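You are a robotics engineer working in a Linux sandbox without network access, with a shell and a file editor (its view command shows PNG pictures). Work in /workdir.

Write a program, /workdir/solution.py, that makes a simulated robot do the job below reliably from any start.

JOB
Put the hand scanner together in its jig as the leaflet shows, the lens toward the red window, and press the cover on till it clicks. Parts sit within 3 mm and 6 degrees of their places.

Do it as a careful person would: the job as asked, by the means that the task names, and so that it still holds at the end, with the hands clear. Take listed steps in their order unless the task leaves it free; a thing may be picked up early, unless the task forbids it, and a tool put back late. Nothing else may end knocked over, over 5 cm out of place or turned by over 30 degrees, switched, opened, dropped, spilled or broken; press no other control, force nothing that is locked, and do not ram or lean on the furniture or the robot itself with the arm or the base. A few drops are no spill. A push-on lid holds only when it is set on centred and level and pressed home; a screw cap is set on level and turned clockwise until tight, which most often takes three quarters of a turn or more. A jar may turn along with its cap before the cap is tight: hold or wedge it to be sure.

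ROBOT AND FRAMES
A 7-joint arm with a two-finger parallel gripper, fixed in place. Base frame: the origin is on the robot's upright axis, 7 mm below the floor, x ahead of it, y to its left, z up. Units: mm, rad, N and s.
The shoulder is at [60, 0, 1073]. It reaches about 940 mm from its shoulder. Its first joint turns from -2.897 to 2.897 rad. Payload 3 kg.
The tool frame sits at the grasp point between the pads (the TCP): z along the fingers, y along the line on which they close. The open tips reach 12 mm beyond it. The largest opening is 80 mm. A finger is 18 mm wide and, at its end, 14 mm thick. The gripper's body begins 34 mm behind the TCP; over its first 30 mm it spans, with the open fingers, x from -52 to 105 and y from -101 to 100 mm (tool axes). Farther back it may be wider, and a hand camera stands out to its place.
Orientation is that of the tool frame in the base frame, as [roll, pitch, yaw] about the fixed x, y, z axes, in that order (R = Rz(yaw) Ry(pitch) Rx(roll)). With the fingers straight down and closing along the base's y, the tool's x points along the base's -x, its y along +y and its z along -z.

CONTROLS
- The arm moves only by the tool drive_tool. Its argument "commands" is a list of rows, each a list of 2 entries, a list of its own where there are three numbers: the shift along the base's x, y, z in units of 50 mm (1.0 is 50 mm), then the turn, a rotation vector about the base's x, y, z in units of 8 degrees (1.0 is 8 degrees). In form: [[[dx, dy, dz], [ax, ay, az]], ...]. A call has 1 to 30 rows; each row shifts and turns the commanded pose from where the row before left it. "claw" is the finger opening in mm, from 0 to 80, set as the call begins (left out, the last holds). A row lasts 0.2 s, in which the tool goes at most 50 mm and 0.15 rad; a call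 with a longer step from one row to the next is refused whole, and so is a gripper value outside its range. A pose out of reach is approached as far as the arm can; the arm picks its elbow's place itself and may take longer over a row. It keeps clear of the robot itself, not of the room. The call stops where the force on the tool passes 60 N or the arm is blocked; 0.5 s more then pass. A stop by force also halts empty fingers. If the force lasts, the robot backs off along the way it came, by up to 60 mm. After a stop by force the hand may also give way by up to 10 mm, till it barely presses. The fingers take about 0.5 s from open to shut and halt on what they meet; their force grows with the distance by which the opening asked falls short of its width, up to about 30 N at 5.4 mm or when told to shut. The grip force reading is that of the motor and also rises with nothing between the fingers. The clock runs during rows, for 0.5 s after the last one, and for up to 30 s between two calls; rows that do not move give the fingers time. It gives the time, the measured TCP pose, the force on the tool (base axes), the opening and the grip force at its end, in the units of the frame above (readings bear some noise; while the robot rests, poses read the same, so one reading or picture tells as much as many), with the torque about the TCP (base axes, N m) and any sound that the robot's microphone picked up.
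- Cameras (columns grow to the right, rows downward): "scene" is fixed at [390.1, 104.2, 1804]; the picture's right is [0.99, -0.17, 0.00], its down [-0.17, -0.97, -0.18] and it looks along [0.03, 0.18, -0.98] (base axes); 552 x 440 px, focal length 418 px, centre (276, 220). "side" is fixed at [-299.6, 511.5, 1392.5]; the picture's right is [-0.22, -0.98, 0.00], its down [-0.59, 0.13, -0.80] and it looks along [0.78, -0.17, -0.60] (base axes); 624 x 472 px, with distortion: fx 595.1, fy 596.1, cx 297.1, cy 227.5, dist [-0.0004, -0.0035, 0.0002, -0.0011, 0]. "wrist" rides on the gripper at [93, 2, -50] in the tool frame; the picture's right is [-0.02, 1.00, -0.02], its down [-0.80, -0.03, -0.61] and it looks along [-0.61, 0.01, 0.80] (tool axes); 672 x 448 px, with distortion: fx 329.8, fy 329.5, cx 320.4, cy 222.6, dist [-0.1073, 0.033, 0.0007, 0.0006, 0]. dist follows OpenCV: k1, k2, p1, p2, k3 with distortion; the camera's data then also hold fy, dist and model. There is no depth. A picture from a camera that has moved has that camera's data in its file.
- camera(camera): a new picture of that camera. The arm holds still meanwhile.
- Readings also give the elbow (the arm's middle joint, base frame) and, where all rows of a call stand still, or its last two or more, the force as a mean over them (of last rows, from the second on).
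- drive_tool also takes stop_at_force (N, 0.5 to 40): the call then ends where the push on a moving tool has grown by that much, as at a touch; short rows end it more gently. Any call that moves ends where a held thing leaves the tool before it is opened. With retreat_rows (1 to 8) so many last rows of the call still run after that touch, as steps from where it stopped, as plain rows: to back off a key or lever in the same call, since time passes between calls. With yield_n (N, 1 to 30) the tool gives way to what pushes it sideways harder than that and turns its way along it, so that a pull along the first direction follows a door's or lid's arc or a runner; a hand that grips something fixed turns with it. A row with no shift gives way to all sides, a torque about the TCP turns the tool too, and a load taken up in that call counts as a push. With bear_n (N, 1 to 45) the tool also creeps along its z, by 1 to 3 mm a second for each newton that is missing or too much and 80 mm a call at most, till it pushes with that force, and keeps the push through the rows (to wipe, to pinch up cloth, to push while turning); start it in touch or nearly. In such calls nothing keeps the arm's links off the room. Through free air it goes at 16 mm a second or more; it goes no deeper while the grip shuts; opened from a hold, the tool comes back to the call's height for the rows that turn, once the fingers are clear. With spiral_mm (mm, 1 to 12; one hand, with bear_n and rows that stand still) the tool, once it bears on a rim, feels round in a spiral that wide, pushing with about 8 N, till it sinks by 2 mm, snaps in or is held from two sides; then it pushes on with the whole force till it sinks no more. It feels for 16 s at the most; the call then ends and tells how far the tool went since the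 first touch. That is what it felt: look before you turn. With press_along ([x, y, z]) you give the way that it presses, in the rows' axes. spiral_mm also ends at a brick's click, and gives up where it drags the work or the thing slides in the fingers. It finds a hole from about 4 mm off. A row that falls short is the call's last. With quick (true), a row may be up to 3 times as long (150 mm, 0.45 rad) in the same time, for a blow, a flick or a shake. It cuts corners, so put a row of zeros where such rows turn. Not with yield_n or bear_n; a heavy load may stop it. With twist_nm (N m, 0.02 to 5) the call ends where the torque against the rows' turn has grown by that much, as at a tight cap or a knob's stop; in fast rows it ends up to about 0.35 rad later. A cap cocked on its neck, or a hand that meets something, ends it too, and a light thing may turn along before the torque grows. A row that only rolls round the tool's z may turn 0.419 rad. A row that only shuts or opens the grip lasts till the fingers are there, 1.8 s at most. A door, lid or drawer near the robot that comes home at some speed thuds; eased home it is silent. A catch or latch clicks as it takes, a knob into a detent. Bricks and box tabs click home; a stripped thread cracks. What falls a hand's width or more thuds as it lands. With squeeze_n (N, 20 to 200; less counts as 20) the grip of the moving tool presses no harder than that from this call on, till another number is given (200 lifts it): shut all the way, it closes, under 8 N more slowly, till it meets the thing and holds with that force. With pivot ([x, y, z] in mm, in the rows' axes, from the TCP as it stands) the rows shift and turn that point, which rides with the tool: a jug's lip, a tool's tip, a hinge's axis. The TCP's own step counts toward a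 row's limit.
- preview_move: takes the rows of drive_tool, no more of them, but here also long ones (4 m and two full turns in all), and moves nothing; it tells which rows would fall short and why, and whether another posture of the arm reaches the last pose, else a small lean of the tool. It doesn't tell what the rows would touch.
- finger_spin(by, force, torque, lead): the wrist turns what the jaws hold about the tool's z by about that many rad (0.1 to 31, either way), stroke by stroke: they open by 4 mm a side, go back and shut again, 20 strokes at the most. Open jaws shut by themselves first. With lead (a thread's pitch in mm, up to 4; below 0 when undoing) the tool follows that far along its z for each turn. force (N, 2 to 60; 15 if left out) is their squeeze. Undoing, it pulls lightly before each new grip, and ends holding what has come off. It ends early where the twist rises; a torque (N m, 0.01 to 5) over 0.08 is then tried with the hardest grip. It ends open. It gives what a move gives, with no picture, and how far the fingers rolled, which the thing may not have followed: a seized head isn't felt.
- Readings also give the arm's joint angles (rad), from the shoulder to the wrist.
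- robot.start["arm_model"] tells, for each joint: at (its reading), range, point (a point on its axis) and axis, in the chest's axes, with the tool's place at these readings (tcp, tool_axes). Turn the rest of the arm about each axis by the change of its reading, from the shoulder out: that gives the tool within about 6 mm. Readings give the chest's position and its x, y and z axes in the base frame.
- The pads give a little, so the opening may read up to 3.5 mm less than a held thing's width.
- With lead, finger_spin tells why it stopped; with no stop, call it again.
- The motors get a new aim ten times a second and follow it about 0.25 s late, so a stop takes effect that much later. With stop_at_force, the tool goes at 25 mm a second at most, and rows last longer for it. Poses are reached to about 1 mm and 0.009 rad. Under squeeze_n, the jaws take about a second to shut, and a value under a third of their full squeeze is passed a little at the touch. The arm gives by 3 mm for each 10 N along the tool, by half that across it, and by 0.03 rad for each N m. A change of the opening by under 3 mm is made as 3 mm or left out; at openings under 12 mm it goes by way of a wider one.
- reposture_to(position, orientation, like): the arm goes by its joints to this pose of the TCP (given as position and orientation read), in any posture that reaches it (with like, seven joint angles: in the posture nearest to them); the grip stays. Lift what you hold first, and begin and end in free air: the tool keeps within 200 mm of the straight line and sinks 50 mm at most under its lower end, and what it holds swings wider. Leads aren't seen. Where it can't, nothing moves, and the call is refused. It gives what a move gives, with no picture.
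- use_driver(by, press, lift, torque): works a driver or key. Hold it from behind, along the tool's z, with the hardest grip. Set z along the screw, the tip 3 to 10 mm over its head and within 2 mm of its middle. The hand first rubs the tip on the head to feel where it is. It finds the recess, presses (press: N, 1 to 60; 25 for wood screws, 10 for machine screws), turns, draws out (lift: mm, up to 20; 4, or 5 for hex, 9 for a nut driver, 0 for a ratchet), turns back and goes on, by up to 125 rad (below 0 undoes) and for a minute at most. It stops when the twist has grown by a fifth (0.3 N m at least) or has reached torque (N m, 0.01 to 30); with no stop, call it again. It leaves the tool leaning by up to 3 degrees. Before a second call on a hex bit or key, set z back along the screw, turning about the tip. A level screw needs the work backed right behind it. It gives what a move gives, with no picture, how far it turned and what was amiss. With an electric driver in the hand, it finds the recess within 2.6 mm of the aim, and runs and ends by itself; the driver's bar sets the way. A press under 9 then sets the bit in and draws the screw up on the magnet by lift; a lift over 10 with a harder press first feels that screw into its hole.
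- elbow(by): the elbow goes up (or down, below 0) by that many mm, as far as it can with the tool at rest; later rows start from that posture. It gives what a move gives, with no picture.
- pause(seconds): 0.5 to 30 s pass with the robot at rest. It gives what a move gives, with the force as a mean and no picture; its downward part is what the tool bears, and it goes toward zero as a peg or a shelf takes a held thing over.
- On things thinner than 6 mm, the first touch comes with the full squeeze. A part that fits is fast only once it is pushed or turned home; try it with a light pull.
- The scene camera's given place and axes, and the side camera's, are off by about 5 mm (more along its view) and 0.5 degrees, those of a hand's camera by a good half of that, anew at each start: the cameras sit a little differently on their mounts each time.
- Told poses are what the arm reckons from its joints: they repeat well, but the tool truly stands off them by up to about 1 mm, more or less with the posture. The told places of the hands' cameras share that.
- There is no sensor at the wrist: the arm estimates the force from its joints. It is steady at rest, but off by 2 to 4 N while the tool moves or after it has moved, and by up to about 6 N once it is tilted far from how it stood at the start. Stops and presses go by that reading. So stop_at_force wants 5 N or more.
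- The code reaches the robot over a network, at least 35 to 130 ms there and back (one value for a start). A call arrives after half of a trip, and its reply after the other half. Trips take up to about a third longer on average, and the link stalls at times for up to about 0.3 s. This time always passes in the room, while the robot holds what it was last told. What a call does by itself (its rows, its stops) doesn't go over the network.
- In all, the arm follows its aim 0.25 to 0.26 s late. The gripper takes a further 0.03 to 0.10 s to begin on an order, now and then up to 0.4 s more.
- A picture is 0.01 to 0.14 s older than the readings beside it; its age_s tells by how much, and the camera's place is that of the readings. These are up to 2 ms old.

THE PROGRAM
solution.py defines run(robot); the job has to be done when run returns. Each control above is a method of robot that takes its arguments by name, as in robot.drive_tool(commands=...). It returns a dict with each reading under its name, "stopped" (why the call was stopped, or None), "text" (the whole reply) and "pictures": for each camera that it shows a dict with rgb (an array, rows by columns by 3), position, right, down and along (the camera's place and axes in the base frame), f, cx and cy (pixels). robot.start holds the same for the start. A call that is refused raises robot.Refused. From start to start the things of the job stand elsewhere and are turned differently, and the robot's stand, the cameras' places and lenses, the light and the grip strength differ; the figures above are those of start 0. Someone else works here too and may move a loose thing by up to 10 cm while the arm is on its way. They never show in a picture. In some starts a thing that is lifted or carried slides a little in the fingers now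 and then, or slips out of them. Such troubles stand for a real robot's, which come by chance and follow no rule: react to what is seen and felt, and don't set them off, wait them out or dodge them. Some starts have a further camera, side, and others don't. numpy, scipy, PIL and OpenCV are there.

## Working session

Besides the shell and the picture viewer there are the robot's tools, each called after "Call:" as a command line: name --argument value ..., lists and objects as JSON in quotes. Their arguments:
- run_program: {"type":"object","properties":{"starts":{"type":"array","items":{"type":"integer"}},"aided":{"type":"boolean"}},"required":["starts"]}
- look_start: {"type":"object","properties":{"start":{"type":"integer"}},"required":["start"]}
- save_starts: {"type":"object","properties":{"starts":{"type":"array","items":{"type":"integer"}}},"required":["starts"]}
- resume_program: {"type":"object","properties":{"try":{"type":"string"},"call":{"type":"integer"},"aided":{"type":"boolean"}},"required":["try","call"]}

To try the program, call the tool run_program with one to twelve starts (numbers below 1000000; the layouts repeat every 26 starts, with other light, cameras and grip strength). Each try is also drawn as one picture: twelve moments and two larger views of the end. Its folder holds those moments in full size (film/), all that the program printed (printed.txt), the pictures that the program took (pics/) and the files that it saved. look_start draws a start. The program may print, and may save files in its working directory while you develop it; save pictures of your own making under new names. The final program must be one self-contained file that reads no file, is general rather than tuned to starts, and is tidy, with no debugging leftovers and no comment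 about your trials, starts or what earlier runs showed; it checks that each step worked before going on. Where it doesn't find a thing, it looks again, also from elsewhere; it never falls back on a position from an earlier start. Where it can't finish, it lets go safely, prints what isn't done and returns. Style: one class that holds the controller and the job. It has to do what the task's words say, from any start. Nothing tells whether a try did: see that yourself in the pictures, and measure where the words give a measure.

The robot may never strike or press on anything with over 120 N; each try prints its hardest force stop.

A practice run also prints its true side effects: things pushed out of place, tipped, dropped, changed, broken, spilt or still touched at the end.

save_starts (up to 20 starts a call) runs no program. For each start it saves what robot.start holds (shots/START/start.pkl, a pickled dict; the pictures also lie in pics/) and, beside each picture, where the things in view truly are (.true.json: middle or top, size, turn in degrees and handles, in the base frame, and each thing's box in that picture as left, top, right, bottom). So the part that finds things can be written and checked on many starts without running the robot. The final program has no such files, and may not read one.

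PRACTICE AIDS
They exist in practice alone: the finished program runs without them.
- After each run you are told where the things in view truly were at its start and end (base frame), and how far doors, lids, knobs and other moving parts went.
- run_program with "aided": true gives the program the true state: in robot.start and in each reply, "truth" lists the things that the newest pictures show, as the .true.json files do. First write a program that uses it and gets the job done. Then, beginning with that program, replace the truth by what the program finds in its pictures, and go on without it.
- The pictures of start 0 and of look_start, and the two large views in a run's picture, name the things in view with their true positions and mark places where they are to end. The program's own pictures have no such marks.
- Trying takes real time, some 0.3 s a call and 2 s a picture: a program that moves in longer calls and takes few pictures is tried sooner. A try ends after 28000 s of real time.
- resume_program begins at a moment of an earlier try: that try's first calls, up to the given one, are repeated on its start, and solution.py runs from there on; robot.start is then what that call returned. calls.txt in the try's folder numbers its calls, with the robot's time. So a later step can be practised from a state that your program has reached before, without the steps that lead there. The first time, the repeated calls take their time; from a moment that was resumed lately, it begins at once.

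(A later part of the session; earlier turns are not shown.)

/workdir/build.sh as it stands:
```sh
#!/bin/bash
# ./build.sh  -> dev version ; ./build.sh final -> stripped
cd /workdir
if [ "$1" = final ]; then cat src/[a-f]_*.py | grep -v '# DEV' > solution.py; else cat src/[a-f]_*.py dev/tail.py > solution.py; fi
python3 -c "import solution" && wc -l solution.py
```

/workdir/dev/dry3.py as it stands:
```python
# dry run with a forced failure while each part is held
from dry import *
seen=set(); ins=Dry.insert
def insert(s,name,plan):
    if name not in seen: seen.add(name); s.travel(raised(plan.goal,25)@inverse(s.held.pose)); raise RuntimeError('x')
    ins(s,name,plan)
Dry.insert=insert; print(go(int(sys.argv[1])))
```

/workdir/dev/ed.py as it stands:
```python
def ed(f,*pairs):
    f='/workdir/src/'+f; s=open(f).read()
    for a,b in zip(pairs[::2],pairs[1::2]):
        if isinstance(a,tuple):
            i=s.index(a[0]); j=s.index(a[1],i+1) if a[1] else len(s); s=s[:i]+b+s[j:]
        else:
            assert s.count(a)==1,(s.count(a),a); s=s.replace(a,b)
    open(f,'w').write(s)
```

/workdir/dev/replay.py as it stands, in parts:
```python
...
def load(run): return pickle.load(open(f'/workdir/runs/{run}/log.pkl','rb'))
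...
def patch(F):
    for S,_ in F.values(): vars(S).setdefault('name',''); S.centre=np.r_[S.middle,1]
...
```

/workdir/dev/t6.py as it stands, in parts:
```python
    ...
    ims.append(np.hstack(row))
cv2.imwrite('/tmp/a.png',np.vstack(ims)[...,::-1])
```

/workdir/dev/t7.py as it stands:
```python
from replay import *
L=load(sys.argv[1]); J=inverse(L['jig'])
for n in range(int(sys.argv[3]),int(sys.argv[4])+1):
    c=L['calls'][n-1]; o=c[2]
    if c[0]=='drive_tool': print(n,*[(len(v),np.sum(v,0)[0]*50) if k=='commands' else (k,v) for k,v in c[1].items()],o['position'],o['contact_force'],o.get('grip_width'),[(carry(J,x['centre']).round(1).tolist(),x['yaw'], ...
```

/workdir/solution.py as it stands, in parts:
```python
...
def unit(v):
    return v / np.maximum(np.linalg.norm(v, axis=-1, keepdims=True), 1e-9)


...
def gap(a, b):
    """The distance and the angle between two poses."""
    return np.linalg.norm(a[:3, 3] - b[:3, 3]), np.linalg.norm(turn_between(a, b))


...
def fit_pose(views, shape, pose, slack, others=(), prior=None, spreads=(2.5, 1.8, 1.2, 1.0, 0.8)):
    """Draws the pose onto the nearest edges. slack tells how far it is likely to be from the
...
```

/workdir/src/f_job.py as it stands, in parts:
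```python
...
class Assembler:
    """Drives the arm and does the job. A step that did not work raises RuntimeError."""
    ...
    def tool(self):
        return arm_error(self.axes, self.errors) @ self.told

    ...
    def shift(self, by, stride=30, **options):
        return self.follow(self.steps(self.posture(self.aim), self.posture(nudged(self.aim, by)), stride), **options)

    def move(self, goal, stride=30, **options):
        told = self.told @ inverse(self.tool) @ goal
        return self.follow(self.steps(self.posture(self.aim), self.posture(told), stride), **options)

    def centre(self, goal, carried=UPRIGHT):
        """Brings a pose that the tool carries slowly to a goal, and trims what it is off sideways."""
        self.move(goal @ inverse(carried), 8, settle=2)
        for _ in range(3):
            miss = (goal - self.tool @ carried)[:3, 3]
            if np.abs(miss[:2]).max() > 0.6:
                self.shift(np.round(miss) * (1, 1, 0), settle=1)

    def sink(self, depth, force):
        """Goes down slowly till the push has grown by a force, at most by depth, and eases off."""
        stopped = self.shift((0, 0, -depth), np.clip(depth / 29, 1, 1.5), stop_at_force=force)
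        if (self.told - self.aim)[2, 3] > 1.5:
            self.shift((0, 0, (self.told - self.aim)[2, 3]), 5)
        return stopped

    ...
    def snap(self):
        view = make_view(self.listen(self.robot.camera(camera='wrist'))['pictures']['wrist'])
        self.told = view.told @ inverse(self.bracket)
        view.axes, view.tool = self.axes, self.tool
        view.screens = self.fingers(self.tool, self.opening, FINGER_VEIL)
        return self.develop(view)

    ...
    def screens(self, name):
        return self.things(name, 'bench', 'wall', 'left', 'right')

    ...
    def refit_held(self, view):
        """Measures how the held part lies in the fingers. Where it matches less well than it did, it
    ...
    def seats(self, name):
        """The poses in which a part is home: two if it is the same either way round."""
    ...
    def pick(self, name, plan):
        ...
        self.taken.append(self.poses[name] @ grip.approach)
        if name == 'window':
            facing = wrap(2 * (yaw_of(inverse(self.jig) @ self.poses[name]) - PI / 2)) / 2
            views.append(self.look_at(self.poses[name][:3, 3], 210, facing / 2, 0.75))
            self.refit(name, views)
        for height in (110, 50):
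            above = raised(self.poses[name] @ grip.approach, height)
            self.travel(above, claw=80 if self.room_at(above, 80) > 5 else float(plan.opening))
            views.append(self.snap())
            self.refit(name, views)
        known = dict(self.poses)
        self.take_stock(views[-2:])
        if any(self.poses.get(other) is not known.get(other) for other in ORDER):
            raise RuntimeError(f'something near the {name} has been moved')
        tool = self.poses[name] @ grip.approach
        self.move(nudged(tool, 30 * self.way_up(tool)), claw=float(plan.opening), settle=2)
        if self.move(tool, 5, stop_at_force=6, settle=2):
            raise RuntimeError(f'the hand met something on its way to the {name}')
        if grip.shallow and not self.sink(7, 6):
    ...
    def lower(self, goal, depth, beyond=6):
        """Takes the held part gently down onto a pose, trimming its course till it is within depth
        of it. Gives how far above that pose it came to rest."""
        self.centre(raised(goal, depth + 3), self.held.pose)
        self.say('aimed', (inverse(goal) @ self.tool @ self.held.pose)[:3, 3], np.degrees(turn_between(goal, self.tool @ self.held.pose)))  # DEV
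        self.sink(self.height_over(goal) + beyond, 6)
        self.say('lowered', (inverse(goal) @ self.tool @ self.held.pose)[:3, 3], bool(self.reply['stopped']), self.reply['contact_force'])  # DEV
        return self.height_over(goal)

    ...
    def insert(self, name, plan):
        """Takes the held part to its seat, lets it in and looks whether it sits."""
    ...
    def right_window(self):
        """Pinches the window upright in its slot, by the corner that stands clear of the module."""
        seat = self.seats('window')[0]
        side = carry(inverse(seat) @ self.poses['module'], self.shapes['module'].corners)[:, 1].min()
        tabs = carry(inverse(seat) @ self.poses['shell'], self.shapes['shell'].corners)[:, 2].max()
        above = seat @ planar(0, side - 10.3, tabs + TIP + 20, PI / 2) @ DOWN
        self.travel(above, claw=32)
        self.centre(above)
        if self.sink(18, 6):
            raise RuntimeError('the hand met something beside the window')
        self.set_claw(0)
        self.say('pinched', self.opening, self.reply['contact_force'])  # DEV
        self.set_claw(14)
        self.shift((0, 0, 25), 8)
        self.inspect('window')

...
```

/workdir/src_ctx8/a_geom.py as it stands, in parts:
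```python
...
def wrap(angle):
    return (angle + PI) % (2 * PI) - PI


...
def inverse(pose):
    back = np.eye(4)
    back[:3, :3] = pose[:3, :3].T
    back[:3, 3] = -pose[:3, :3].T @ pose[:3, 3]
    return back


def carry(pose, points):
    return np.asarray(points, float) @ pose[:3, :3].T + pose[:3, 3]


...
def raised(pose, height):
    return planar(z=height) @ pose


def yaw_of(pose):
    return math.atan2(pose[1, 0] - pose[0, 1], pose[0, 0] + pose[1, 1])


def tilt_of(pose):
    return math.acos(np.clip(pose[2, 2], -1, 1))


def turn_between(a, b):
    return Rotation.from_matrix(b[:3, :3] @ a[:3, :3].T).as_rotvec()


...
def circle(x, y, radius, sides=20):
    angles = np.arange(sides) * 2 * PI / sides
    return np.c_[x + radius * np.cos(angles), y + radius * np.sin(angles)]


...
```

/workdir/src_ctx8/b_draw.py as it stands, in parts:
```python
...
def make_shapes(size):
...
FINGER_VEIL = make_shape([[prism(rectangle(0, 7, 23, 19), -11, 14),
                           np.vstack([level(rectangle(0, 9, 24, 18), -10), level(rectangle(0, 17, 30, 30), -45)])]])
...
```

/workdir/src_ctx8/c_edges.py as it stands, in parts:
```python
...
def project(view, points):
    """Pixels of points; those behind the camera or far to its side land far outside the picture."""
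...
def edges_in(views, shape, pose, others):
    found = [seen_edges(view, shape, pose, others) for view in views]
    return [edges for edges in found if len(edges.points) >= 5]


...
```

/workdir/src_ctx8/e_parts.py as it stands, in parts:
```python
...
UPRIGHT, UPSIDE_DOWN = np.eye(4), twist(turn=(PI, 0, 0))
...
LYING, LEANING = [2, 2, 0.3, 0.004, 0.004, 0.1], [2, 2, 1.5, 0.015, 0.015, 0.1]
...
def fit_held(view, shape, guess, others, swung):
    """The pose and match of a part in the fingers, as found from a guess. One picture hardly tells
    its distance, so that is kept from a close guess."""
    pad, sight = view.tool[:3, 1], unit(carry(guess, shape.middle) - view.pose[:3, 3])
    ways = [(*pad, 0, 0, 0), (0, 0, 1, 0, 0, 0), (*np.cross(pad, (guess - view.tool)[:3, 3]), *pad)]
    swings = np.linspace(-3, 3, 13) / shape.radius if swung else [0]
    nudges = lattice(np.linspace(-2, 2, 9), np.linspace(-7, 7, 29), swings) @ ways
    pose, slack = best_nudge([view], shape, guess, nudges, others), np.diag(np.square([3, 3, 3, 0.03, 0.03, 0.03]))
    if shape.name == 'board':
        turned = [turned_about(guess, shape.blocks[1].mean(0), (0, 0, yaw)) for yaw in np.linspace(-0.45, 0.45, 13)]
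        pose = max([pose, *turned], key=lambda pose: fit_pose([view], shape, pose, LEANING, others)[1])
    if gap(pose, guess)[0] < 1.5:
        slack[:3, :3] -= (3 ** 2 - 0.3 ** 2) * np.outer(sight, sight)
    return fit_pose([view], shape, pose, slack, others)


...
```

```bash
cd /workdir; export OMP_NUM_THREADS=1 OPENBLAS_NUM_THREADS=1; python3 - <<'E'
import sys; sys.path.insert(0,'dev')
from ed import ed
ed('f_job.py',
("    def centre(self, goal, carried=UPRIGHT):","    def sink(self"),
'''    def trim(self, goal, carried=UPRIGHT):
        """Takes out, also for the moves to come, what a pose that the tool carries is off a goal sideways."""
        aim = self.aim
        for _ in range(3):
            miss = (goal - self.tool @ carried)[:3, 3]
            if np.abs(miss[:2]).max() > 0.6:
                self.shift(np.round(miss) * (1, 1, 0), settle=1)
                self.aim = aim

''',
"""        self.centre(raised(goal, depth + 3), self.held.pose)
""","""        self.move(raised(goal, depth + 3) @ inverse(self.held.pose), 8, settle=2)
        self.trim(goal, self.held.pose)
""",
"""            views.append(self.snap())
            self.refit_held(views[-1])
""","""            self.trim(self.seats(name)[way], self.held.pose)
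            views.append(self.snap())
            self.refit_held(views[-1])
""",
"        self.centre(above)\n","        self.trim(above)\n")
E
sed -n 86,112p src/f_job.py; grep -n "centre(" src/*.py dev/tail.py dev/dry*.py; ./build.sh; cd dev; python3 t7.py 042_start86 board 168 200 2>&1 | cut -c1-200 | grep -v "(2, array" ; python3 t7.py 042_start86 board 249 256 2>&1 | cut -c1-200 | grep -v "(2, array"; python3 t7.py 042_start86 shell 255 255
```

```text
    def shift(self, by, stride=30, **options):
        return self.follow(self.steps(self.posture(self.aim), self.posture(nudged(self.aim, by)), stride), **options)

    def move(self, goal, stride=30, **options):
        told = self.told @ inverse(self.tool) @ goal
        return self.follow(self.steps(self.posture(self.aim), self.posture(told), stride), **options)

    def trim(self, goal, carried=UPRIGHT):
        """Takes out, also for the moves to come, what a pose that the tool carries is off a goal sideways."""
        aim = self.aim
        for _ in range(3):
            miss = (goal - self.tool @ carried)[:3, 3]
            if np.abs(miss[:2]).max() > 0.6:
                self.shift(np.round(miss) * (1, 1, 0), settle=1)
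                self.aim = aim

    def sink(self, depth, force):
        """Goes down slowly till the push has grown by a force, at most by depth, and eases off."""
        stopped = self.shift((0, 0, -depth), np.clip(depth / 29, 1, 1.5), stop_at_force=force)
        if (self.told - self.aim)[2, 3] > 1.5:
            self.shift((0, 0, (self.told - self.aim)[2, 3]), 5)
        return stopped

    def touch(self, point):
        """Sets the shut fingertips down on a point. Gives whether they met something."""
        self.travel(planar(*point, self.ahead) @ planar(z=TIP + 15) @ DOWN, claw=0)
        return self.sink(27, 6)
dev/dry.py:57:    def lower(s,goal,depth,beyond=6): s.centre(goal,s.held.pose); return 0
dev/dry_old.py:34:    def lower(s,goal,depth,beyond=6): s.centre(goal,s.held.pose); return 0
2075 solution.py
168 (3, array([ -0.2,  -0.3, -19.4])) ('claw', 30.84886223806412) [772.4, 153.0, 792.7] [1.0, -0.9, -1.5] 30.4 [([408.2, 17.7, 8.2], 32.0, 0)] 
169 (8, array([  0.1,   0.1, -30. ])) ('stop_at_force', 6) [771.9, 152.8, 762.1] [1.9, 0.6, -1.8] 30.4 [([408.2, 17.7, 8.2], 32.0, 0)] 
171 (3, array([0., 0., 0.])) ('claw', 0.0) [771.9, 152.9, 762.1] [1.9, 1.1, -2.8] 11.9 [([408.2, 16.3, 8.2], 32.0, 0)] 
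172 (5, array([ 0.,  0., 12.])) [772.3, 153.5, 774.4] [2.1, 0.9, -3.5] 11.9 [([408.2, 17.7, 20.2], 32.0, 0)] 
175 (25, array([-260.9,  340.5,   49.6])) ('stop_at_force', 15) [511.3, 492.9, 823.7] [1.9, 0.8, -1.4] 11.9 [([-16.8, 54.8, 70.2], -44.0, 2)] 
178 (4, array([ -0.2,   0.1, -18.7])) ('stop_at_force', 15) [511.1, 492.9, 805.8] [2.5, 0.5, -1.6] 11.9 [([-18.2, 54.7, 51.2], -42.0, 3)] 
180 (3, array([ 0. , -0. , -6.2])) [511.0, 492.7, 798.7] [1.9, 0.4, -1.8] 11.9 [([-18.2, 54.7, 45.2], -42.0, 3)] 
182 (17, array([  0. ,   0. , -16.4])) ('stop_at_force', 6) [512.9, 494.3, 796.6] [1.7, -0.5, -0.7] 11.9 [([-17.6, 56.8, 43.2], -42.0, 3)] stopped in row 7: the force on the tool 
184 (3, array([-0.4, -0.9,  1.7])) [512.1, 492.9, 798.2] [2.6, -0.2, -1.3] 11.9 [([-17.6, 55.4, 44.2], -43.0, 4)] 
186 (17, array([  0. ,   0. , -16.2])) ('stop_at_force', 6) [512.1, 494.5, 796.9] [2.4, -0.1, -1.6] 11.9 [([-18.3, 56.1, 43.2], -43.0, 4)] stopped in row 6: the force on the tool 
188 (3, array([1.1, 0. , 1.4])) [512.7, 493.8, 797.7] [1.3, -0.4, -2.1] 11.9 [([-17.6, 56.8, 44.2], -43.0, 4)] 
191 (16, array([  0. ,   0. , -15.8])) ('stop_at_force', 6) [512.8, 494.9, 796.8] [2.4, 0.0, -1.4] 11.9 [([-18.4, 57.5, 43.2], -43.0, 4)] stopped in row 6: the force on the tool 
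193 (3, array([-1. , -1.1,  1.5])) [511.8, 494.1, 798.0] [1.8, 1.1, -1.0] 11.9 [([-18.3, 56.1, 44.2], -43.0, 4)] 
196 (17, array([  0. ,   0. , -16.5])) ('stop_at_force', 6) [511.7, 495.2, 797.0] [2.3, 0.6, 0.1] 11.9 [([-19.1, 56.8, 43.2], -43.0, 4)] stopped in row 5: the force on the tool 
198 (3, array([ 1.1, -1.9,  1.1])) [513.1, 493.8, 797.9] [2.2, 0.9, -0.5] 11.9 [([-17.6, 56.8, 44.2], -42.0, 4)] 
199 (17, array([  0. ,   0. , -16.2])) ('stop_at_force', 6) [513.0, 493.6, 796.7] [1.5, 0.7, 0.4] 11.9 [([-17.6, 56.8, 43.2], -42.0, 4)] stopped in row 7: the force on the tool 
249 (17, array([  0. ,   0. , -16.4])) ('stop_at_force', 6) [512.1, 494.5, 794.0] [2.0, 0.3, -0.3] 12.1 [([-18.3, 56.1, 41.2], -45.0, 1)] stopped in row 7: the force on the tool 
251 (4, array([ 0.1, -0.6,  3.8])) [512.2, 494.3, 797.7] [2.3, 0.8, -1.9] 12.1 [([-17.6, 55.4, 45.2], -45.0, 1)] 
252 (17, array([  0. ,   0. , -16.4])) ('stop_at_force', 6) [512.0, 494.5, 787.7] [2.5, 1.2, 0.7] 12.1 [([-17.6, 55.4, 35.2], -45.0, 1)] stopped in row 13: the force on the tool
254 (3, array([0., 0., 0.])) ('claw', 17.84886223806412) [512.0, 494.5, 787.7] [2.7, 1.4, 0.5] 18.0 [([-17.6, 55.4, 34.2], -45.0, 0)] 
255 (8, array([ 0.4, -0.4, 27. ])) [512.5, 493.8, 814.8] [2.6, 1.3, -2.1] 18.0 [([-17.6, 55.4, 34.2], -45.0, 0)] 
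255 (8, array([ 0.4, -0.4, 27. ])) [512.5, 493.8, 814.8] [2.6, 1.3, -2.1] 18.0 [([-0.9, 1.0, 22.2], -48.0, 0)] 
```

```bash
cd /workdir/dev; cat mkheld.py hev.py; ls -la *.pkl; df -h /workdir | tail -1
```

```text
# collects the held-part sequences of runs into held/*.pkl
from replay import *
import glob,re
os.makedirs('/workdir/dev/held',exist_ok=True)
for pat in sys.argv[1:]:
  for r in sorted(glob.glob(f'/workdir/runs/{pat}_start*')):
    run=os.path.basename(r)
    try: L=load(run)
    except Exception as e: print(run,e); continue
    say=open(r+'/say.txt').read().split('\n'); seqs=[]; cur=None
    shown={(n,name):pose for n,name,pose,_ in L['shown']}
    for l in say:
        w=l.split()
        if len(w)<3 or not w[0].isdigit(): continue
        n=int(w[0])
        if w[1]=='refit': last=(n,w[2])
        if w[1]=='grip': cur=dict(run=run,name=last[1],first=last[0],grip=n,ns=[]); seqs.append(cur)
        if w[1]=='held' and cur and w[2]==cur['name']: cur['ns'].append(n)
    out=[]
    for s in seqs:
        if not s['ns']: continue
        name=s['name']; v0=view_at(L,s['first'])
        d=L['calls'][s['grip']-1][2]; S=L['start']; ax=joint_axes(S['arm_model'],twist(S['chest position']),d['joint angles'])
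        tool=arm_error(ax,L['errors'])@twist(d['position'],Rotation.from_euler('xyz',d['orientation']).as_rotvec())
        s['pose']=inverse(tool)@shown[s['first'],name]; s['views']=[]
        poses={}
        for m,nm,pose,_ in L['shown']:
            if m<=s['first']: poses[nm]=pose
        poses.pop(name); s['poses']=poses; s['size']=L['size']; s['fixtures']={k:v[1] for k,v in L['fixtures'].items()}; s['white']=L['white']
        s['leaflet']=L['fixtures']['leaflet']
        for n in s['ns']:
            v=view_at(L,n); del v.image,v.tones,v.open; v.screens=[p for _,p in v.screens]; v.logged=shown[n,name]; s['views'].append(v)
        out.append(s)
    pickle.dump(out,open(f'/workdir/dev/held/{run}.pkl','wb'))
    for s in out:
        M=make_shapes(s['size'])[s['name']].middle if s is out[0] or True else 0
        rows=[]
        for v in s['views']:
            t=v.truth.get(s['name'])
            if not t: rows.append(None); continue
            rows.append((carry(inverse(v.tool),t['centre']),np.linalg.norm(carry(v.logged,M)-t['centre']),math.degrees(tilt_of(v.logged))-t['tilt'],v.n))
        rows=[x for x in rows if x]
        if not rows: continue
        moved=max(np.linalg.norm(x[0]-carry(s['pose'],M)) for x in rows); err=max(x[1] for x in rows); te=max(abs(x[2]) for x in rows)
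        if moved>2.5 or err>2.5 or te>4: print(run,s['name'],s['grip'],'moved',' '.join('%.1f'%np.linalg.norm(x[0]-carry(s['pose'],M)) for x in rows),'| err',' '.join('%.1f'%x[1] for x in rows),'| tilt',' '.join('%.0f'%x[2] for x in rows))
    print(run,len(out),file=sys.stderr,end='; ')
    del L
# hev.py [names]: replays the held-part fits of held/*.pkl with the present code
from replay import *
import glob, multiprocessing as mp
def one(f):
    out=[]; a=None
    for s in pickle.load(open(f,'rb')):
        name=s['name']
        if sys.argv[1:] and name not in sys.argv[1:]: continue
        if a is None:
            a=Assembler.__new__(Assembler); a.size=s['size']; a.shapes=make_shapes(a.size); a.show=lambda *x:None
            a.fixtures={'jig':(a.shapes['jig'],s['fixtures']['jig']),'leaflet':s['leaflet']}; patch(a.fixtures)
            if 'tray' in s['fixtures']: a.fixtures['tray']=(a.shapes['tray'],s['fixtures']['tray'])
        said=[]; a.say=lambda *x:said.append(x)
        a.poses=dict(s['poses']); a.held=Record(name=name,pose=s['pose'],rough=False,match=0.0,width=0); M=a.shapes[name].middle; rows=[]
        for v in s['views']:
            v.image=cv2.GaussianBlur(v.rgb.astype(np.float32),(0,0),0.6); v.tones=cv2.cvtColor(np.float32(v.image/s['white']),cv2.COLOR_RGB2HSV); v.screens=[(FINGER_VEIL,p) for p in v.screens]
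            t=v.truth.get(name)
            try: a.refit_held(v); bad=''
            except RuntimeError: bad='X'; a.held.rough=False
            P=v.tool@a.held.pose
            if t:
                te=math.degrees(tilt_of(P))-t['tilt']
                if name=='window': te=(te+45)%90-45
                rows.append((np.linalg.norm(carry(P,M)-t['centre']),te,said[-1][2],said[-1][3],bad,carry(inverse(v.tool),carry(P,M))-carry(inverse(v.tool),t['centre'])))
        out.append((s['run'],name,s['grip'],rows))
    return out
if __name__=='__main__':
    R=sum(mp.Pool(2).map(one,sorted(glob.glob('/workdir/dev/held/*.pkl')),1),[])
    for run,name,n,rows in R:
        if rows and (max(r[0] for r in rows)>2.4 or max(abs(r[1]) for r in rows)>3.5 or any(r[4] for r in rows)):
            print(run[:3]+'_'+run[9:],name,n,' | '.join('%.1f %.0f m%.2f/%d%s'%r[:5] for r in rows[:6]))
    for name in ORDER:
        E=np.array([r[:2] for x in R if x[1]==name for r in x[3] if r[0]<15])
        if len(E): print(name,len(E),'rms',np.sqrt((E**2).mean(0)).round(2).tolist(),'xyz',np.array([r[5] for x in R if x[1]==name for r in x[3] if r[0]<15]).mean(0), 'match',np.percentile([r[2] for x in R if x[1]==name for r in x[3]],[0,5,50]).round(2).tolist(),'tries',np.mean([r[3] for x in R if x[1]==name for r in x[3]]).round(1))
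-rw-r--r-- 1 agent agent      3806 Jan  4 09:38 cal008.pkl
-rw-r--r-- 1 agent agent    906483 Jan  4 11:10 joints.pkl
-rw-r--r-- 1 agent agent  35976282 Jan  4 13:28 layouts.pkl
-rw-r--r-- 1 agent agent     14114 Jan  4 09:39 poses008.pkl
-rw-r--r-- 1 agent agent  25041755 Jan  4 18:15 q.pkl
-rw-r--r-- 1 agent agent   2977061 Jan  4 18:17 resume.pkl
-rw-r--r-- 1 agent agent      6820 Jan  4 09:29 state.pkl
-rw-r--r-- 1 agent agent 233686219 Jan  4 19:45 win.pkl
/dev/vda        252G   18G   64G  22% /
```

```bash
cd /workdir/dev; export OMP_NUM_THREADS=1 OPENBLAS_NUM_THREADS=1; ls held | cut -c1-3 | sort | uniq -c | tr '\n' ' '; (timeout 550 python3 mkheld.py 042 039 > /tmp/h1.txt 2>/dev/null &); timeout 550 python3 mkheld.py 030 028 027 > /tmp/h2.txt 2>/dev/null; ls held | wc -l; du -sh held; wc -l /tmp/h1.txt /tmp/h2.txt
```

```text
      9 019       2 020       2 022      12 023 81
2.1G	held
  47 /tmp/h1.txt
  58 /tmp/h2.txt
 105 total
```

```bash
cd /workdir/dev; export OMP_NUM_THREADS=1 OPENBLAS_NUM_THREADS=1; cat > yev.py <<'E'
# yev.py name: yaw errors of the held-part fits
from replay import *
import glob, multiprocessing as mp
def one(f):
    out=[]; a=None
    for s in pickle.load(open(f,'rb')):
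        name=s['name']
        if name!=sys.argv[1]: continue
        if a is None:
            a=Assembler.__new__(Assembler); a.size=s['size']; a.shapes=make_shapes(a.size); a.show=lambda *x:None
            a.fixtures={'jig':(a.shapes['jig'],s['fixtures']['jig']),'leaflet':s['leaflet']}; patch(a.fixtures)
        said=[]; a.say=lambda *x:said.append(x)
        a.poses=dict(s['poses']); a.held=Record(name=name,pose=s['pose'],rough=False,match=0.0,width=0); M=a.shapes[name].middle; rows=[]
        for v in s['views'][:3]:
            v.image=cv2.GaussianBlur(v.rgb.astype(np.float32),(0,0),0.6); v.tones=cv2.cvtColor(np.float32(v.image/s['white']),cv2.COLOR_RGB2HSV); v.screens=[(FINGER_VEIL,p) for p in v.screens]
            t=v.truth.get(name)
            try: a.refit_held(v)
            except RuntimeError: a.held.rough=False
            P=v.tool@a.held.pose
            if t and t['tilt']<20 and np.linalg.norm(carry(P,M)-t['centre'])<8:
                e=lambda P:math.degrees(wrap(yaw_of(P)-math.radians(t['yaw'])))
                rows.append((e(v.tool@s['pose']),e(P),said[-1][2],np.linalg.norm((carry(P,M)-t['centre'])[:2])))
        if len(rows)==3: out.append((s['run'],s['grip'],rows))
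    return out
if __name__=='__main__':
    R=sum(mp.Pool(2).map(one,sorted(glob.glob('/workdir/dev/held/*.pkl')),1),[])
    for run,n,rows in R:
        if max(abs(rows[-1][0]),abs(rows[-1][1]))>2.4: print(run[:3]+'_'+run[9:],n,' | '.join('%.1f>%.1f m%.2f'%r[:3] for r in rows))
    E=np.array([r[2][-1] for r in R]); print(len(E),'unfitted',E[:,0].std().round(2),np.median(np.abs(E[:,0])).round(2),'fitted',E[:,1].mean().round(2),E[:,1].std().round(2),np.median(np.abs(E[:,1])).round(2),'xy',np.sqrt((E[:,3]**2).mean()).round(2))
E
python3 yev.py board
```

```text
019_25 131 0.3>0.3 m0.53 | -0.4>-0.4 m0.57 | -10.3>-10.0 m0.44
027_38 112 -0.2>-0.0 m0.71 | 3.8>-0.3 m0.63 | 4.1>-0.3 m0.63
027_46 153 -0.4>-0.1 m0.65 | -0.3>3.5 m0.69 | -0.6>2.8 m0.67
027_47 128 -0.4>-0.3 m0.65 | -6.2>1.4 m0.65 | -6.8>0.3 m0.81
028_53 152 -0.1>-0.1 m0.76 | -0.2>-0.3 m0.69 | -0.2>-2.9 m0.64
030_62 135 -0.1>-0.3 m0.79 | -6.0>0.1 m0.79 | -6.0>-0.2 m0.81
030_68 135 -0.4>2.0 m0.62 | -0.3>1.4 m0.61 | -0.7>3.3 m0.59
030_70 110 -0.1>0.0 m0.65 | -0.3>-0.3 m0.66 | -0.3>-2.4 m0.68
039_85 180 0.1>-0.3 m0.66 | 10.0>-2.6 m0.62 | 10.3>-2.1 m0.64
042_80 143 0.6>0.5 m0.64 | 8.8>0.4 m0.67 | 8.7>-1.9 m0.67
042_86 171 0.5>-2.7 m0.58 | 0.1>-5.9 m0.62 | 0.6>-4.8 m0.58
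042_86 239 -0.2>-3.7 m0.57 | -0.1>-3.1 m0.66 | 0.4>-2.9 m0.57
73 unfitted 2.34 0.29 fitted -0.42 1.59 0.42 xy 1.02
```

```bash
cd /workdir; export OMP_NUM_THREADS=1 OPENBLAS_NUM_THREADS=1; python3 - <<'E'
import sys; sys.path.insert(0,'dev')
from ed import ed
ed('e_parts.py',
"""        pose = max([pose, *turned], key=lambda pose: fit_pose([view], shape, pose, LEANING, others)[1])
""","""        fits = [(*fit_pose([view], shape, start, LEANING, others), start) for start in (pose, *turned)]
        pose = max(fits, key=lambda fit: fit[1] - BON * min(gap(fit[0], guess)[1], 0.05))[2]
""")
E
for b in 1 2 3; do ./build.sh >/dev/null; echo "BON=$b" >> solution.py; echo "== $b"; (cd dev; python3 yev.py board); done
```

```text
== 1
019_23 145 -0.0>-0.3 m0.59 | -0.1>-2.8 m0.69 | 0.3>-2.5 m0.60
019_25 131 0.3>0.3 m0.53 | -0.4>-0.4 m0.57 | -10.3>-10.0 m0.44
027_38 112 -0.2>-0.0 m0.71 | 3.8>-0.3 m0.63 | 4.1>-0.3 m0.63
027_47 128 -0.4>-0.3 m0.65 | -6.2>1.4 m0.65 | -6.8>0.3 m0.81
030_62 135 -0.1>-0.3 m0.79 | -6.0>0.1 m0.79 | -6.0>-0.2 m0.81
030_68 135 -0.4>2.0 m0.62 | -0.3>4.2 m0.58 | -0.7>3.1 m0.60
030_70 110 -0.1>0.0 m0.65 | -0.3>-0.3 m0.66 | -0.3>-2.4 m0.68
030_72 173 -0.4>-3.4 m0.73 | 0.0>-2.7 m0.73 | 0.5>-5.1 m0.68
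039_85 180 0.1>-0.3 m0.66 | 10.0>-2.6 m0.62 | 10.3>-2.1 m0.64
042_80 143 0.6>0.5 m0.64 | 8.8>0.4 m0.67 | 8.7>-1.9 m0.67
042_86 171 0.5>0.0 m0.57 | 0.1>-3.5 m0.64 | 0.6>-2.8 m0.58
73 unfitted 2.34 0.29 fitted -0.43 1.51 0.39 xy 0.99
== 2
019_23 145 -0.0>-0.3 m0.59 | -0.1>-2.8 m0.69 | 0.3>-2.5 m0.60
019_25 131 0.3>0.3 m0.53 | -0.4>-0.4 m0.57 | -10.3>-10.0 m0.44
027_38 112 -0.2>-0.0 m0.71 | 3.8>-0.3 m0.63 | 4.1>-0.3 m0.63
027_44 111 -0.3>-0.3 m0.61 | -0.3>-1.9 m0.60 | -0.0>-3.0 m0.61
027_47 128 -0.4>-0.3 m0.65 | -6.2>1.4 m0.65 | -6.8>0.3 m0.81
030_62 135 -0.1>-0.3 m0.79 | -6.0>0.1 m0.79 | -6.0>-0.2 m0.81
030_68 135 -0.4>2.0 m0.62 | -0.3>4.2 m0.58 | -0.7>3.1 m0.60
030_70 110 -0.1>0.0 m0.65 | -0.3>-0.3 m0.66 | -0.3>-2.4 m0.68
030_72 173 -0.4>-3.4 m0.73 | 0.0>-2.7 m0.73 | 0.5>-5.1 m0.68
039_85 180 0.1>-0.3 m0.66 | 10.0>-2.6 m0.62 | 10.3>-2.1 m0.64
042_80 143 0.6>0.5 m0.64 | 8.8>0.4 m0.67 | 8.7>-1.9 m0.67
73 unfitted 2.34 0.29 fitted -0.41 1.53 0.39 xy 0.98
== 3
019_23 145 -0.0>-0.3 m0.59 | -0.1>-2.8 m0.69 | 0.3>-2.5 m0.60
019_25 131 0.3>0.3 m0.53 | -0.4>-0.4 m0.57 | -10.3>-10.0 m0.44
027_38 112 -0.2>-0.0 m0.71 | 3.8>3.3 m0.59 | 4.1>2.9 m0.65
027_44 111 -0.3>-0.3 m0.61 | -0.3>-1.9 m0.60 | -0.0>-3.0 m0.61
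027_47 128 -0.4>-0.3 m0.65 | -6.2>1.4 m0.65 | -6.8>0.3 m0.81
030_62 135 -0.1>-0.3 m0.79 | -6.0>0.1 m0.79 | -6.0>-0.2 m0.81
030_68 135 -0.4>2.0 m0.62 | -0.3>4.2 m0.58 | -0.7>3.1 m0.60
030_70 110 -0.1>0.0 m0.65 | -0.3>-0.3 m0.66 | -0.3>-2.4 m0.68
030_72 173 -0.4>-0.2 m0.74 | 0.0>2.9 m0.74 | 0.5>2.7 m0.69
039_85 180 0.1>-0.3 m0.66 | 10.0>-2.6 m0.62 | 10.3>-2.1 m0.64
042_80 143 0.6>0.5 m0.64 | 8.8>0.4 m0.67 | 8.7>0.3 m0.67
73 unfitted 2.34 0.29 fitted -0.15 1.54 0.39 xy 1.0
```

```bash
cd /workdir/dev; export OMP_NUM_THREADS=1 OPENBLAS_NUM_THREADS=1; cat > t8.py <<'E'
from replay import *
tiles=[]
for run,g in (('030_start72',173),('030_start68',135),('042_start86',171)):
    s=[s for s in pickle.load(open(f'held/{run}.pkl','rb')) if s['grip']==g][0]; name='board'
    a=Assembler.__new__(Assembler); a.size=s['size']; a.shapes=make_shapes(a.size); a.show=lambda *x:None; a.say=lambda *x:None
    a.fixtures={'jig':(a.shapes['jig'],s['fixtures']['jig']),'leaflet':s['leaflet']}; patch(a.fixtures)
    a.poses=dict(s['poses']); a.held=Record(name=name,pose=s['pose'],rough=False,match=0.0,width=0)
    row=[]
    for i,v in enumerate(s['views'][:3]):
        v.image=cv2.GaussianBlur(v.rgb.astype(np.float32),(0,0),0.6); v.tones=cv2.cvtColor(np.float32(v.image/s['white']),cv2.COLOR_RGB2HSV); v.screens=[(FINGER_VEIL,p) for p in v.screens]
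        a.refit_held(v); P=v.tool@a.held.pose
        print(run,np.degrees(turn_between(s['pose'],a.held.pose)),(a.held.pose-s['pose'])[:3,3],v.truth['board']['tilt'],round(math.degrees(tilt_of(P)),1))
        c=project(v,P[None,:3,3])[0].astype(int); x0,y0=c[0]-75,c[1]-50
        im=cv2.resize(v.rgb[y0:y0+110,x0:x0+150],None,fx=3,fy=3,interpolation=cv2.INTER_CUBIC).copy()
        for e in edges_in([v],a.shapes[name],P,a.screens(name)):
            for p in project(v,e.points): cv2.circle(im,(int((p[0]-x0+.5)*3),int((p[1]-y0+.5)*3)),1,(255,0,255),-1)
        if i!=1: row.append(im)
    tiles.append(np.vstack(row))
cv2.imwrite('/tmp/a.png',np.hstack(tiles)[...,::-1])
E
python3 t8.py
```

```text
030_start72 [-0.1 -0.8 -0.2] [-0.2  0.8  0. ] 0 1.0
030_start72 [-2.2 -0.4 -2.3] [-0.2  1.2  0. ] 2 2.8
030_start72 [-1.8 -0.7 -1.8] [-0.2  1.1  0. ] 1 0.9
030_start68 [-2.3 -0.  -1.8] [-0.1  0.3 -0.2] 0 0.7
030_start68 [-4.4 -0.2 -3.2] [-0.1  0.9 -0.1] 1 1.7
030_start68 [-4.8 -0.3 -2.3] [-0.   1.3 -0. ] 1 1.7
042_start86 [-0.1 -0.6  0.5] [-0.1  1.3  0.1] 0 0.6
042_start86 [ 0.1 -0.3  0.8] [-0.1  1.1  0.2] 2 1.2
042_start86 [ 0.6 -0.8  0.7] [-0.2  1.2  0.2] 3 2.3
```

View /tmp/a.png

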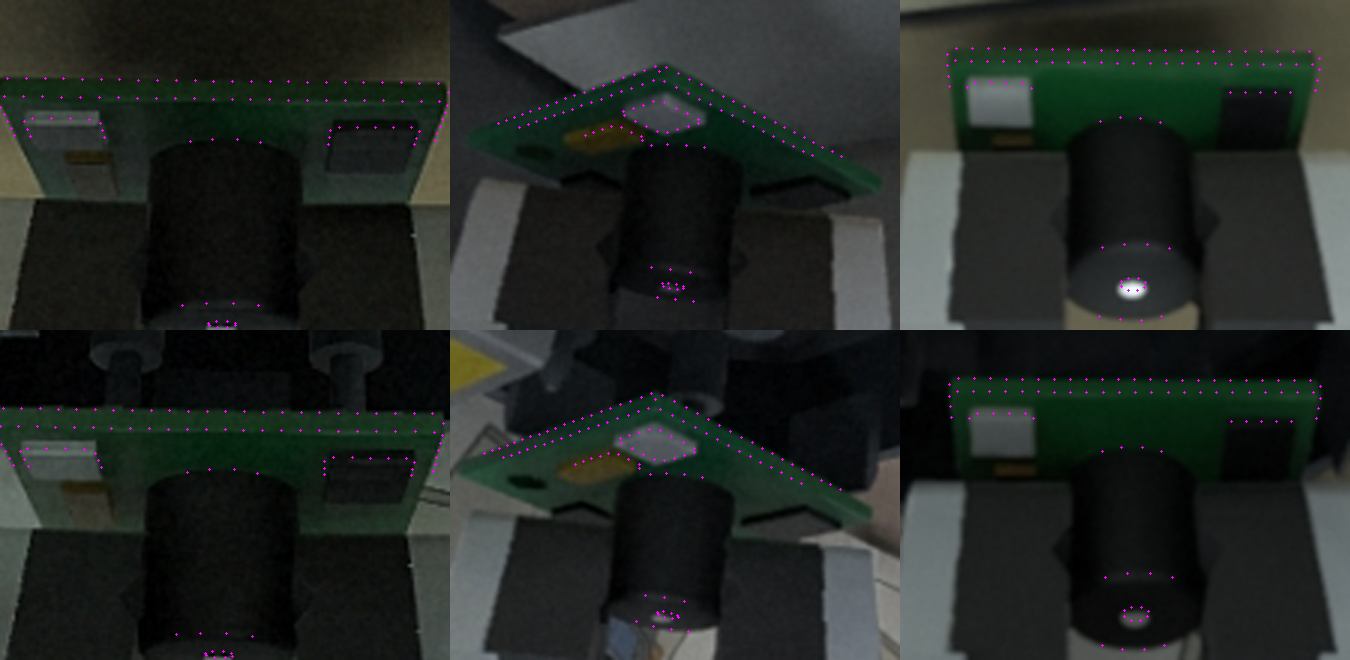

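```bash
cd /workdir; export OMP_NUM_THREADS=1 OPENBLAS_NUM_THREADS=1; python3 - <<'E'
import sys; sys.path.insert(0,'dev')
from ed import ed
ed('e_parts.py',
"""min(gap(fit[0], guess)[1], 0.05))[2]
""","""min(gap(fit[0], guess)[1], 0.05))[2]
        barred = unit(np.cross(pad, guess[:3, 2]))
        slack[3:, 3:] -= (0.03 ** 2 - RR ** 2) * np.outer(barred, barred)
""")
E
for b in "0,0.002" "1,0.002" "1,0.0007"; do ./build.sh >/dev/null; echo "BON,RR=$b" >> solution.py; echo "== $b"; (cd dev; python3 yev.py board); done
```

```text
== 0,0.002
019_25 131 0.3>0.0 m0.52 | -0.4>-1.0 m0.57 | -10.3>-10.6 m0.42
027_38 112 -0.2>-0.5 m0.71 | 3.8>-1.5 m0.63 | 4.1>-2.0 m0.62
027_47 128 -0.4>-0.5 m0.65 | -6.2>1.2 m0.65 | -6.8>-0.3 m0.79
030_62 135 -0.1>-0.1 m0.79 | -6.0>-0.2 m0.80 | -6.0>-0.4 m0.81
039_85 180 0.1>-0.3 m0.66 | 10.0>-2.7 m0.62 | 10.3>-2.4 m0.63
042_80 143 0.6>0.4 m0.64 | 8.8>-0.8 m0.68 | 8.7>-1.1 m0.68
73 unfitted 2.34 0.29 fitted -0.41 1.4 0.37 xy 0.97
== 1,0.002
019_25 131 0.3>0.0 m0.52 | -0.4>-1.0 m0.57 | -10.3>-10.6 m0.42
027_38 112 -0.2>-0.5 m0.71 | 3.8>-1.5 m0.63 | 4.1>-2.0 m0.62
027_47 128 -0.4>-0.5 m0.65 | -6.2>1.2 m0.65 | -6.8>-0.3 m0.79
030_62 135 -0.1>-0.1 m0.79 | -6.0>-0.2 m0.80 | -6.0>-0.4 m0.81
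039_85 180 0.1>-0.3 m0.66 | 10.0>-2.7 m0.62 | 10.3>-2.4 m0.63
042_80 143 0.6>0.4 m0.64 | 8.8>-0.8 m0.68 | 8.7>-1.1 m0.68
73 unfitted 2.34 0.29 fitted -0.42 1.35 0.36 xy 0.95
== 1,0.0007
019_25 131 0.3>0.0 m0.52 | -0.4>-1.0 m0.57 | -10.3>-10.6 m0.42
027_38 112 -0.2>-0.5 m0.71 | 3.8>-1.5 m0.63 | 4.1>-2.0 m0.62
027_47 128 -0.4>-0.4 m0.65 | -6.2>1.2 m0.65 | -6.8>-0.3 m0.79
030_62 135 -0.1>-0.1 m0.79 | -6.0>-0.2 m0.80 | -6.0>-0.4 m0.81
039_85 180 0.1>-0.3 m0.66 | 10.0>-2.7 m0.62 | 10.3>-2.4 m0.63
042_80 143 0.6>0.4 m0.64 | 8.8>-0.8 m0.68 | 8.7>-1.1 m0.68
73 unfitted 2.34 0.29 fitted -0.43 1.37 0.36 xy 0.95
```

```bash
cd /workdir; export OMP_NUM_THREADS=1 OPENBLAS_NUM_THREADS=1; python3 - <<'E'
import sys; sys.path.insert(0,'dev')
from ed import ed
ed('e_parts.py',
("        fits = [(*fit_pose([view], shape, start, LEANING","        barred ="),
"""        pose = max([pose, *turned], key=lambda pose: fit_pose([view], shape, pose, LEANING, others)[1])
""","RR ** 2","0.002 ** 2",
"""    its distance, so that is kept from a close guess.\"\"\"""","""    its distance, so that is kept from a close guess. The board may turn about its round buzzer.\"\"\"""")
E
sed -i 's/s.centre(goal,s.held.pose); return 0/s.move(goal@inverse(s.held.pose),8); return 0/' dev/dry.py; ./build.sh; python3 dev/lint.py; cd dev; python3 dry.py 5 17 2>&1 | tail -4 | cut -c1-200; python3 dry3.py 2 2>&1 | tail -3 | cut -c1-200
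```

```text
2077 solution.py
unused def run
unused def __init__
unread attrs set()
5 Done: the scanner is 11s q1,3,5 [2.  0.9 0.7] oor 0 rep 1 | 
17 Done: the scanner is 26s q1,3,5 [1.6 0.7 0.7] oor 0 rep 0 | aside trigger 8.36; aside module 5.74; aside board 9.31
2 Done: the scanner is 23s q1,3,5 [2.2 1.4 0.8] oor 0 rep 1 | TROUBLE x
```

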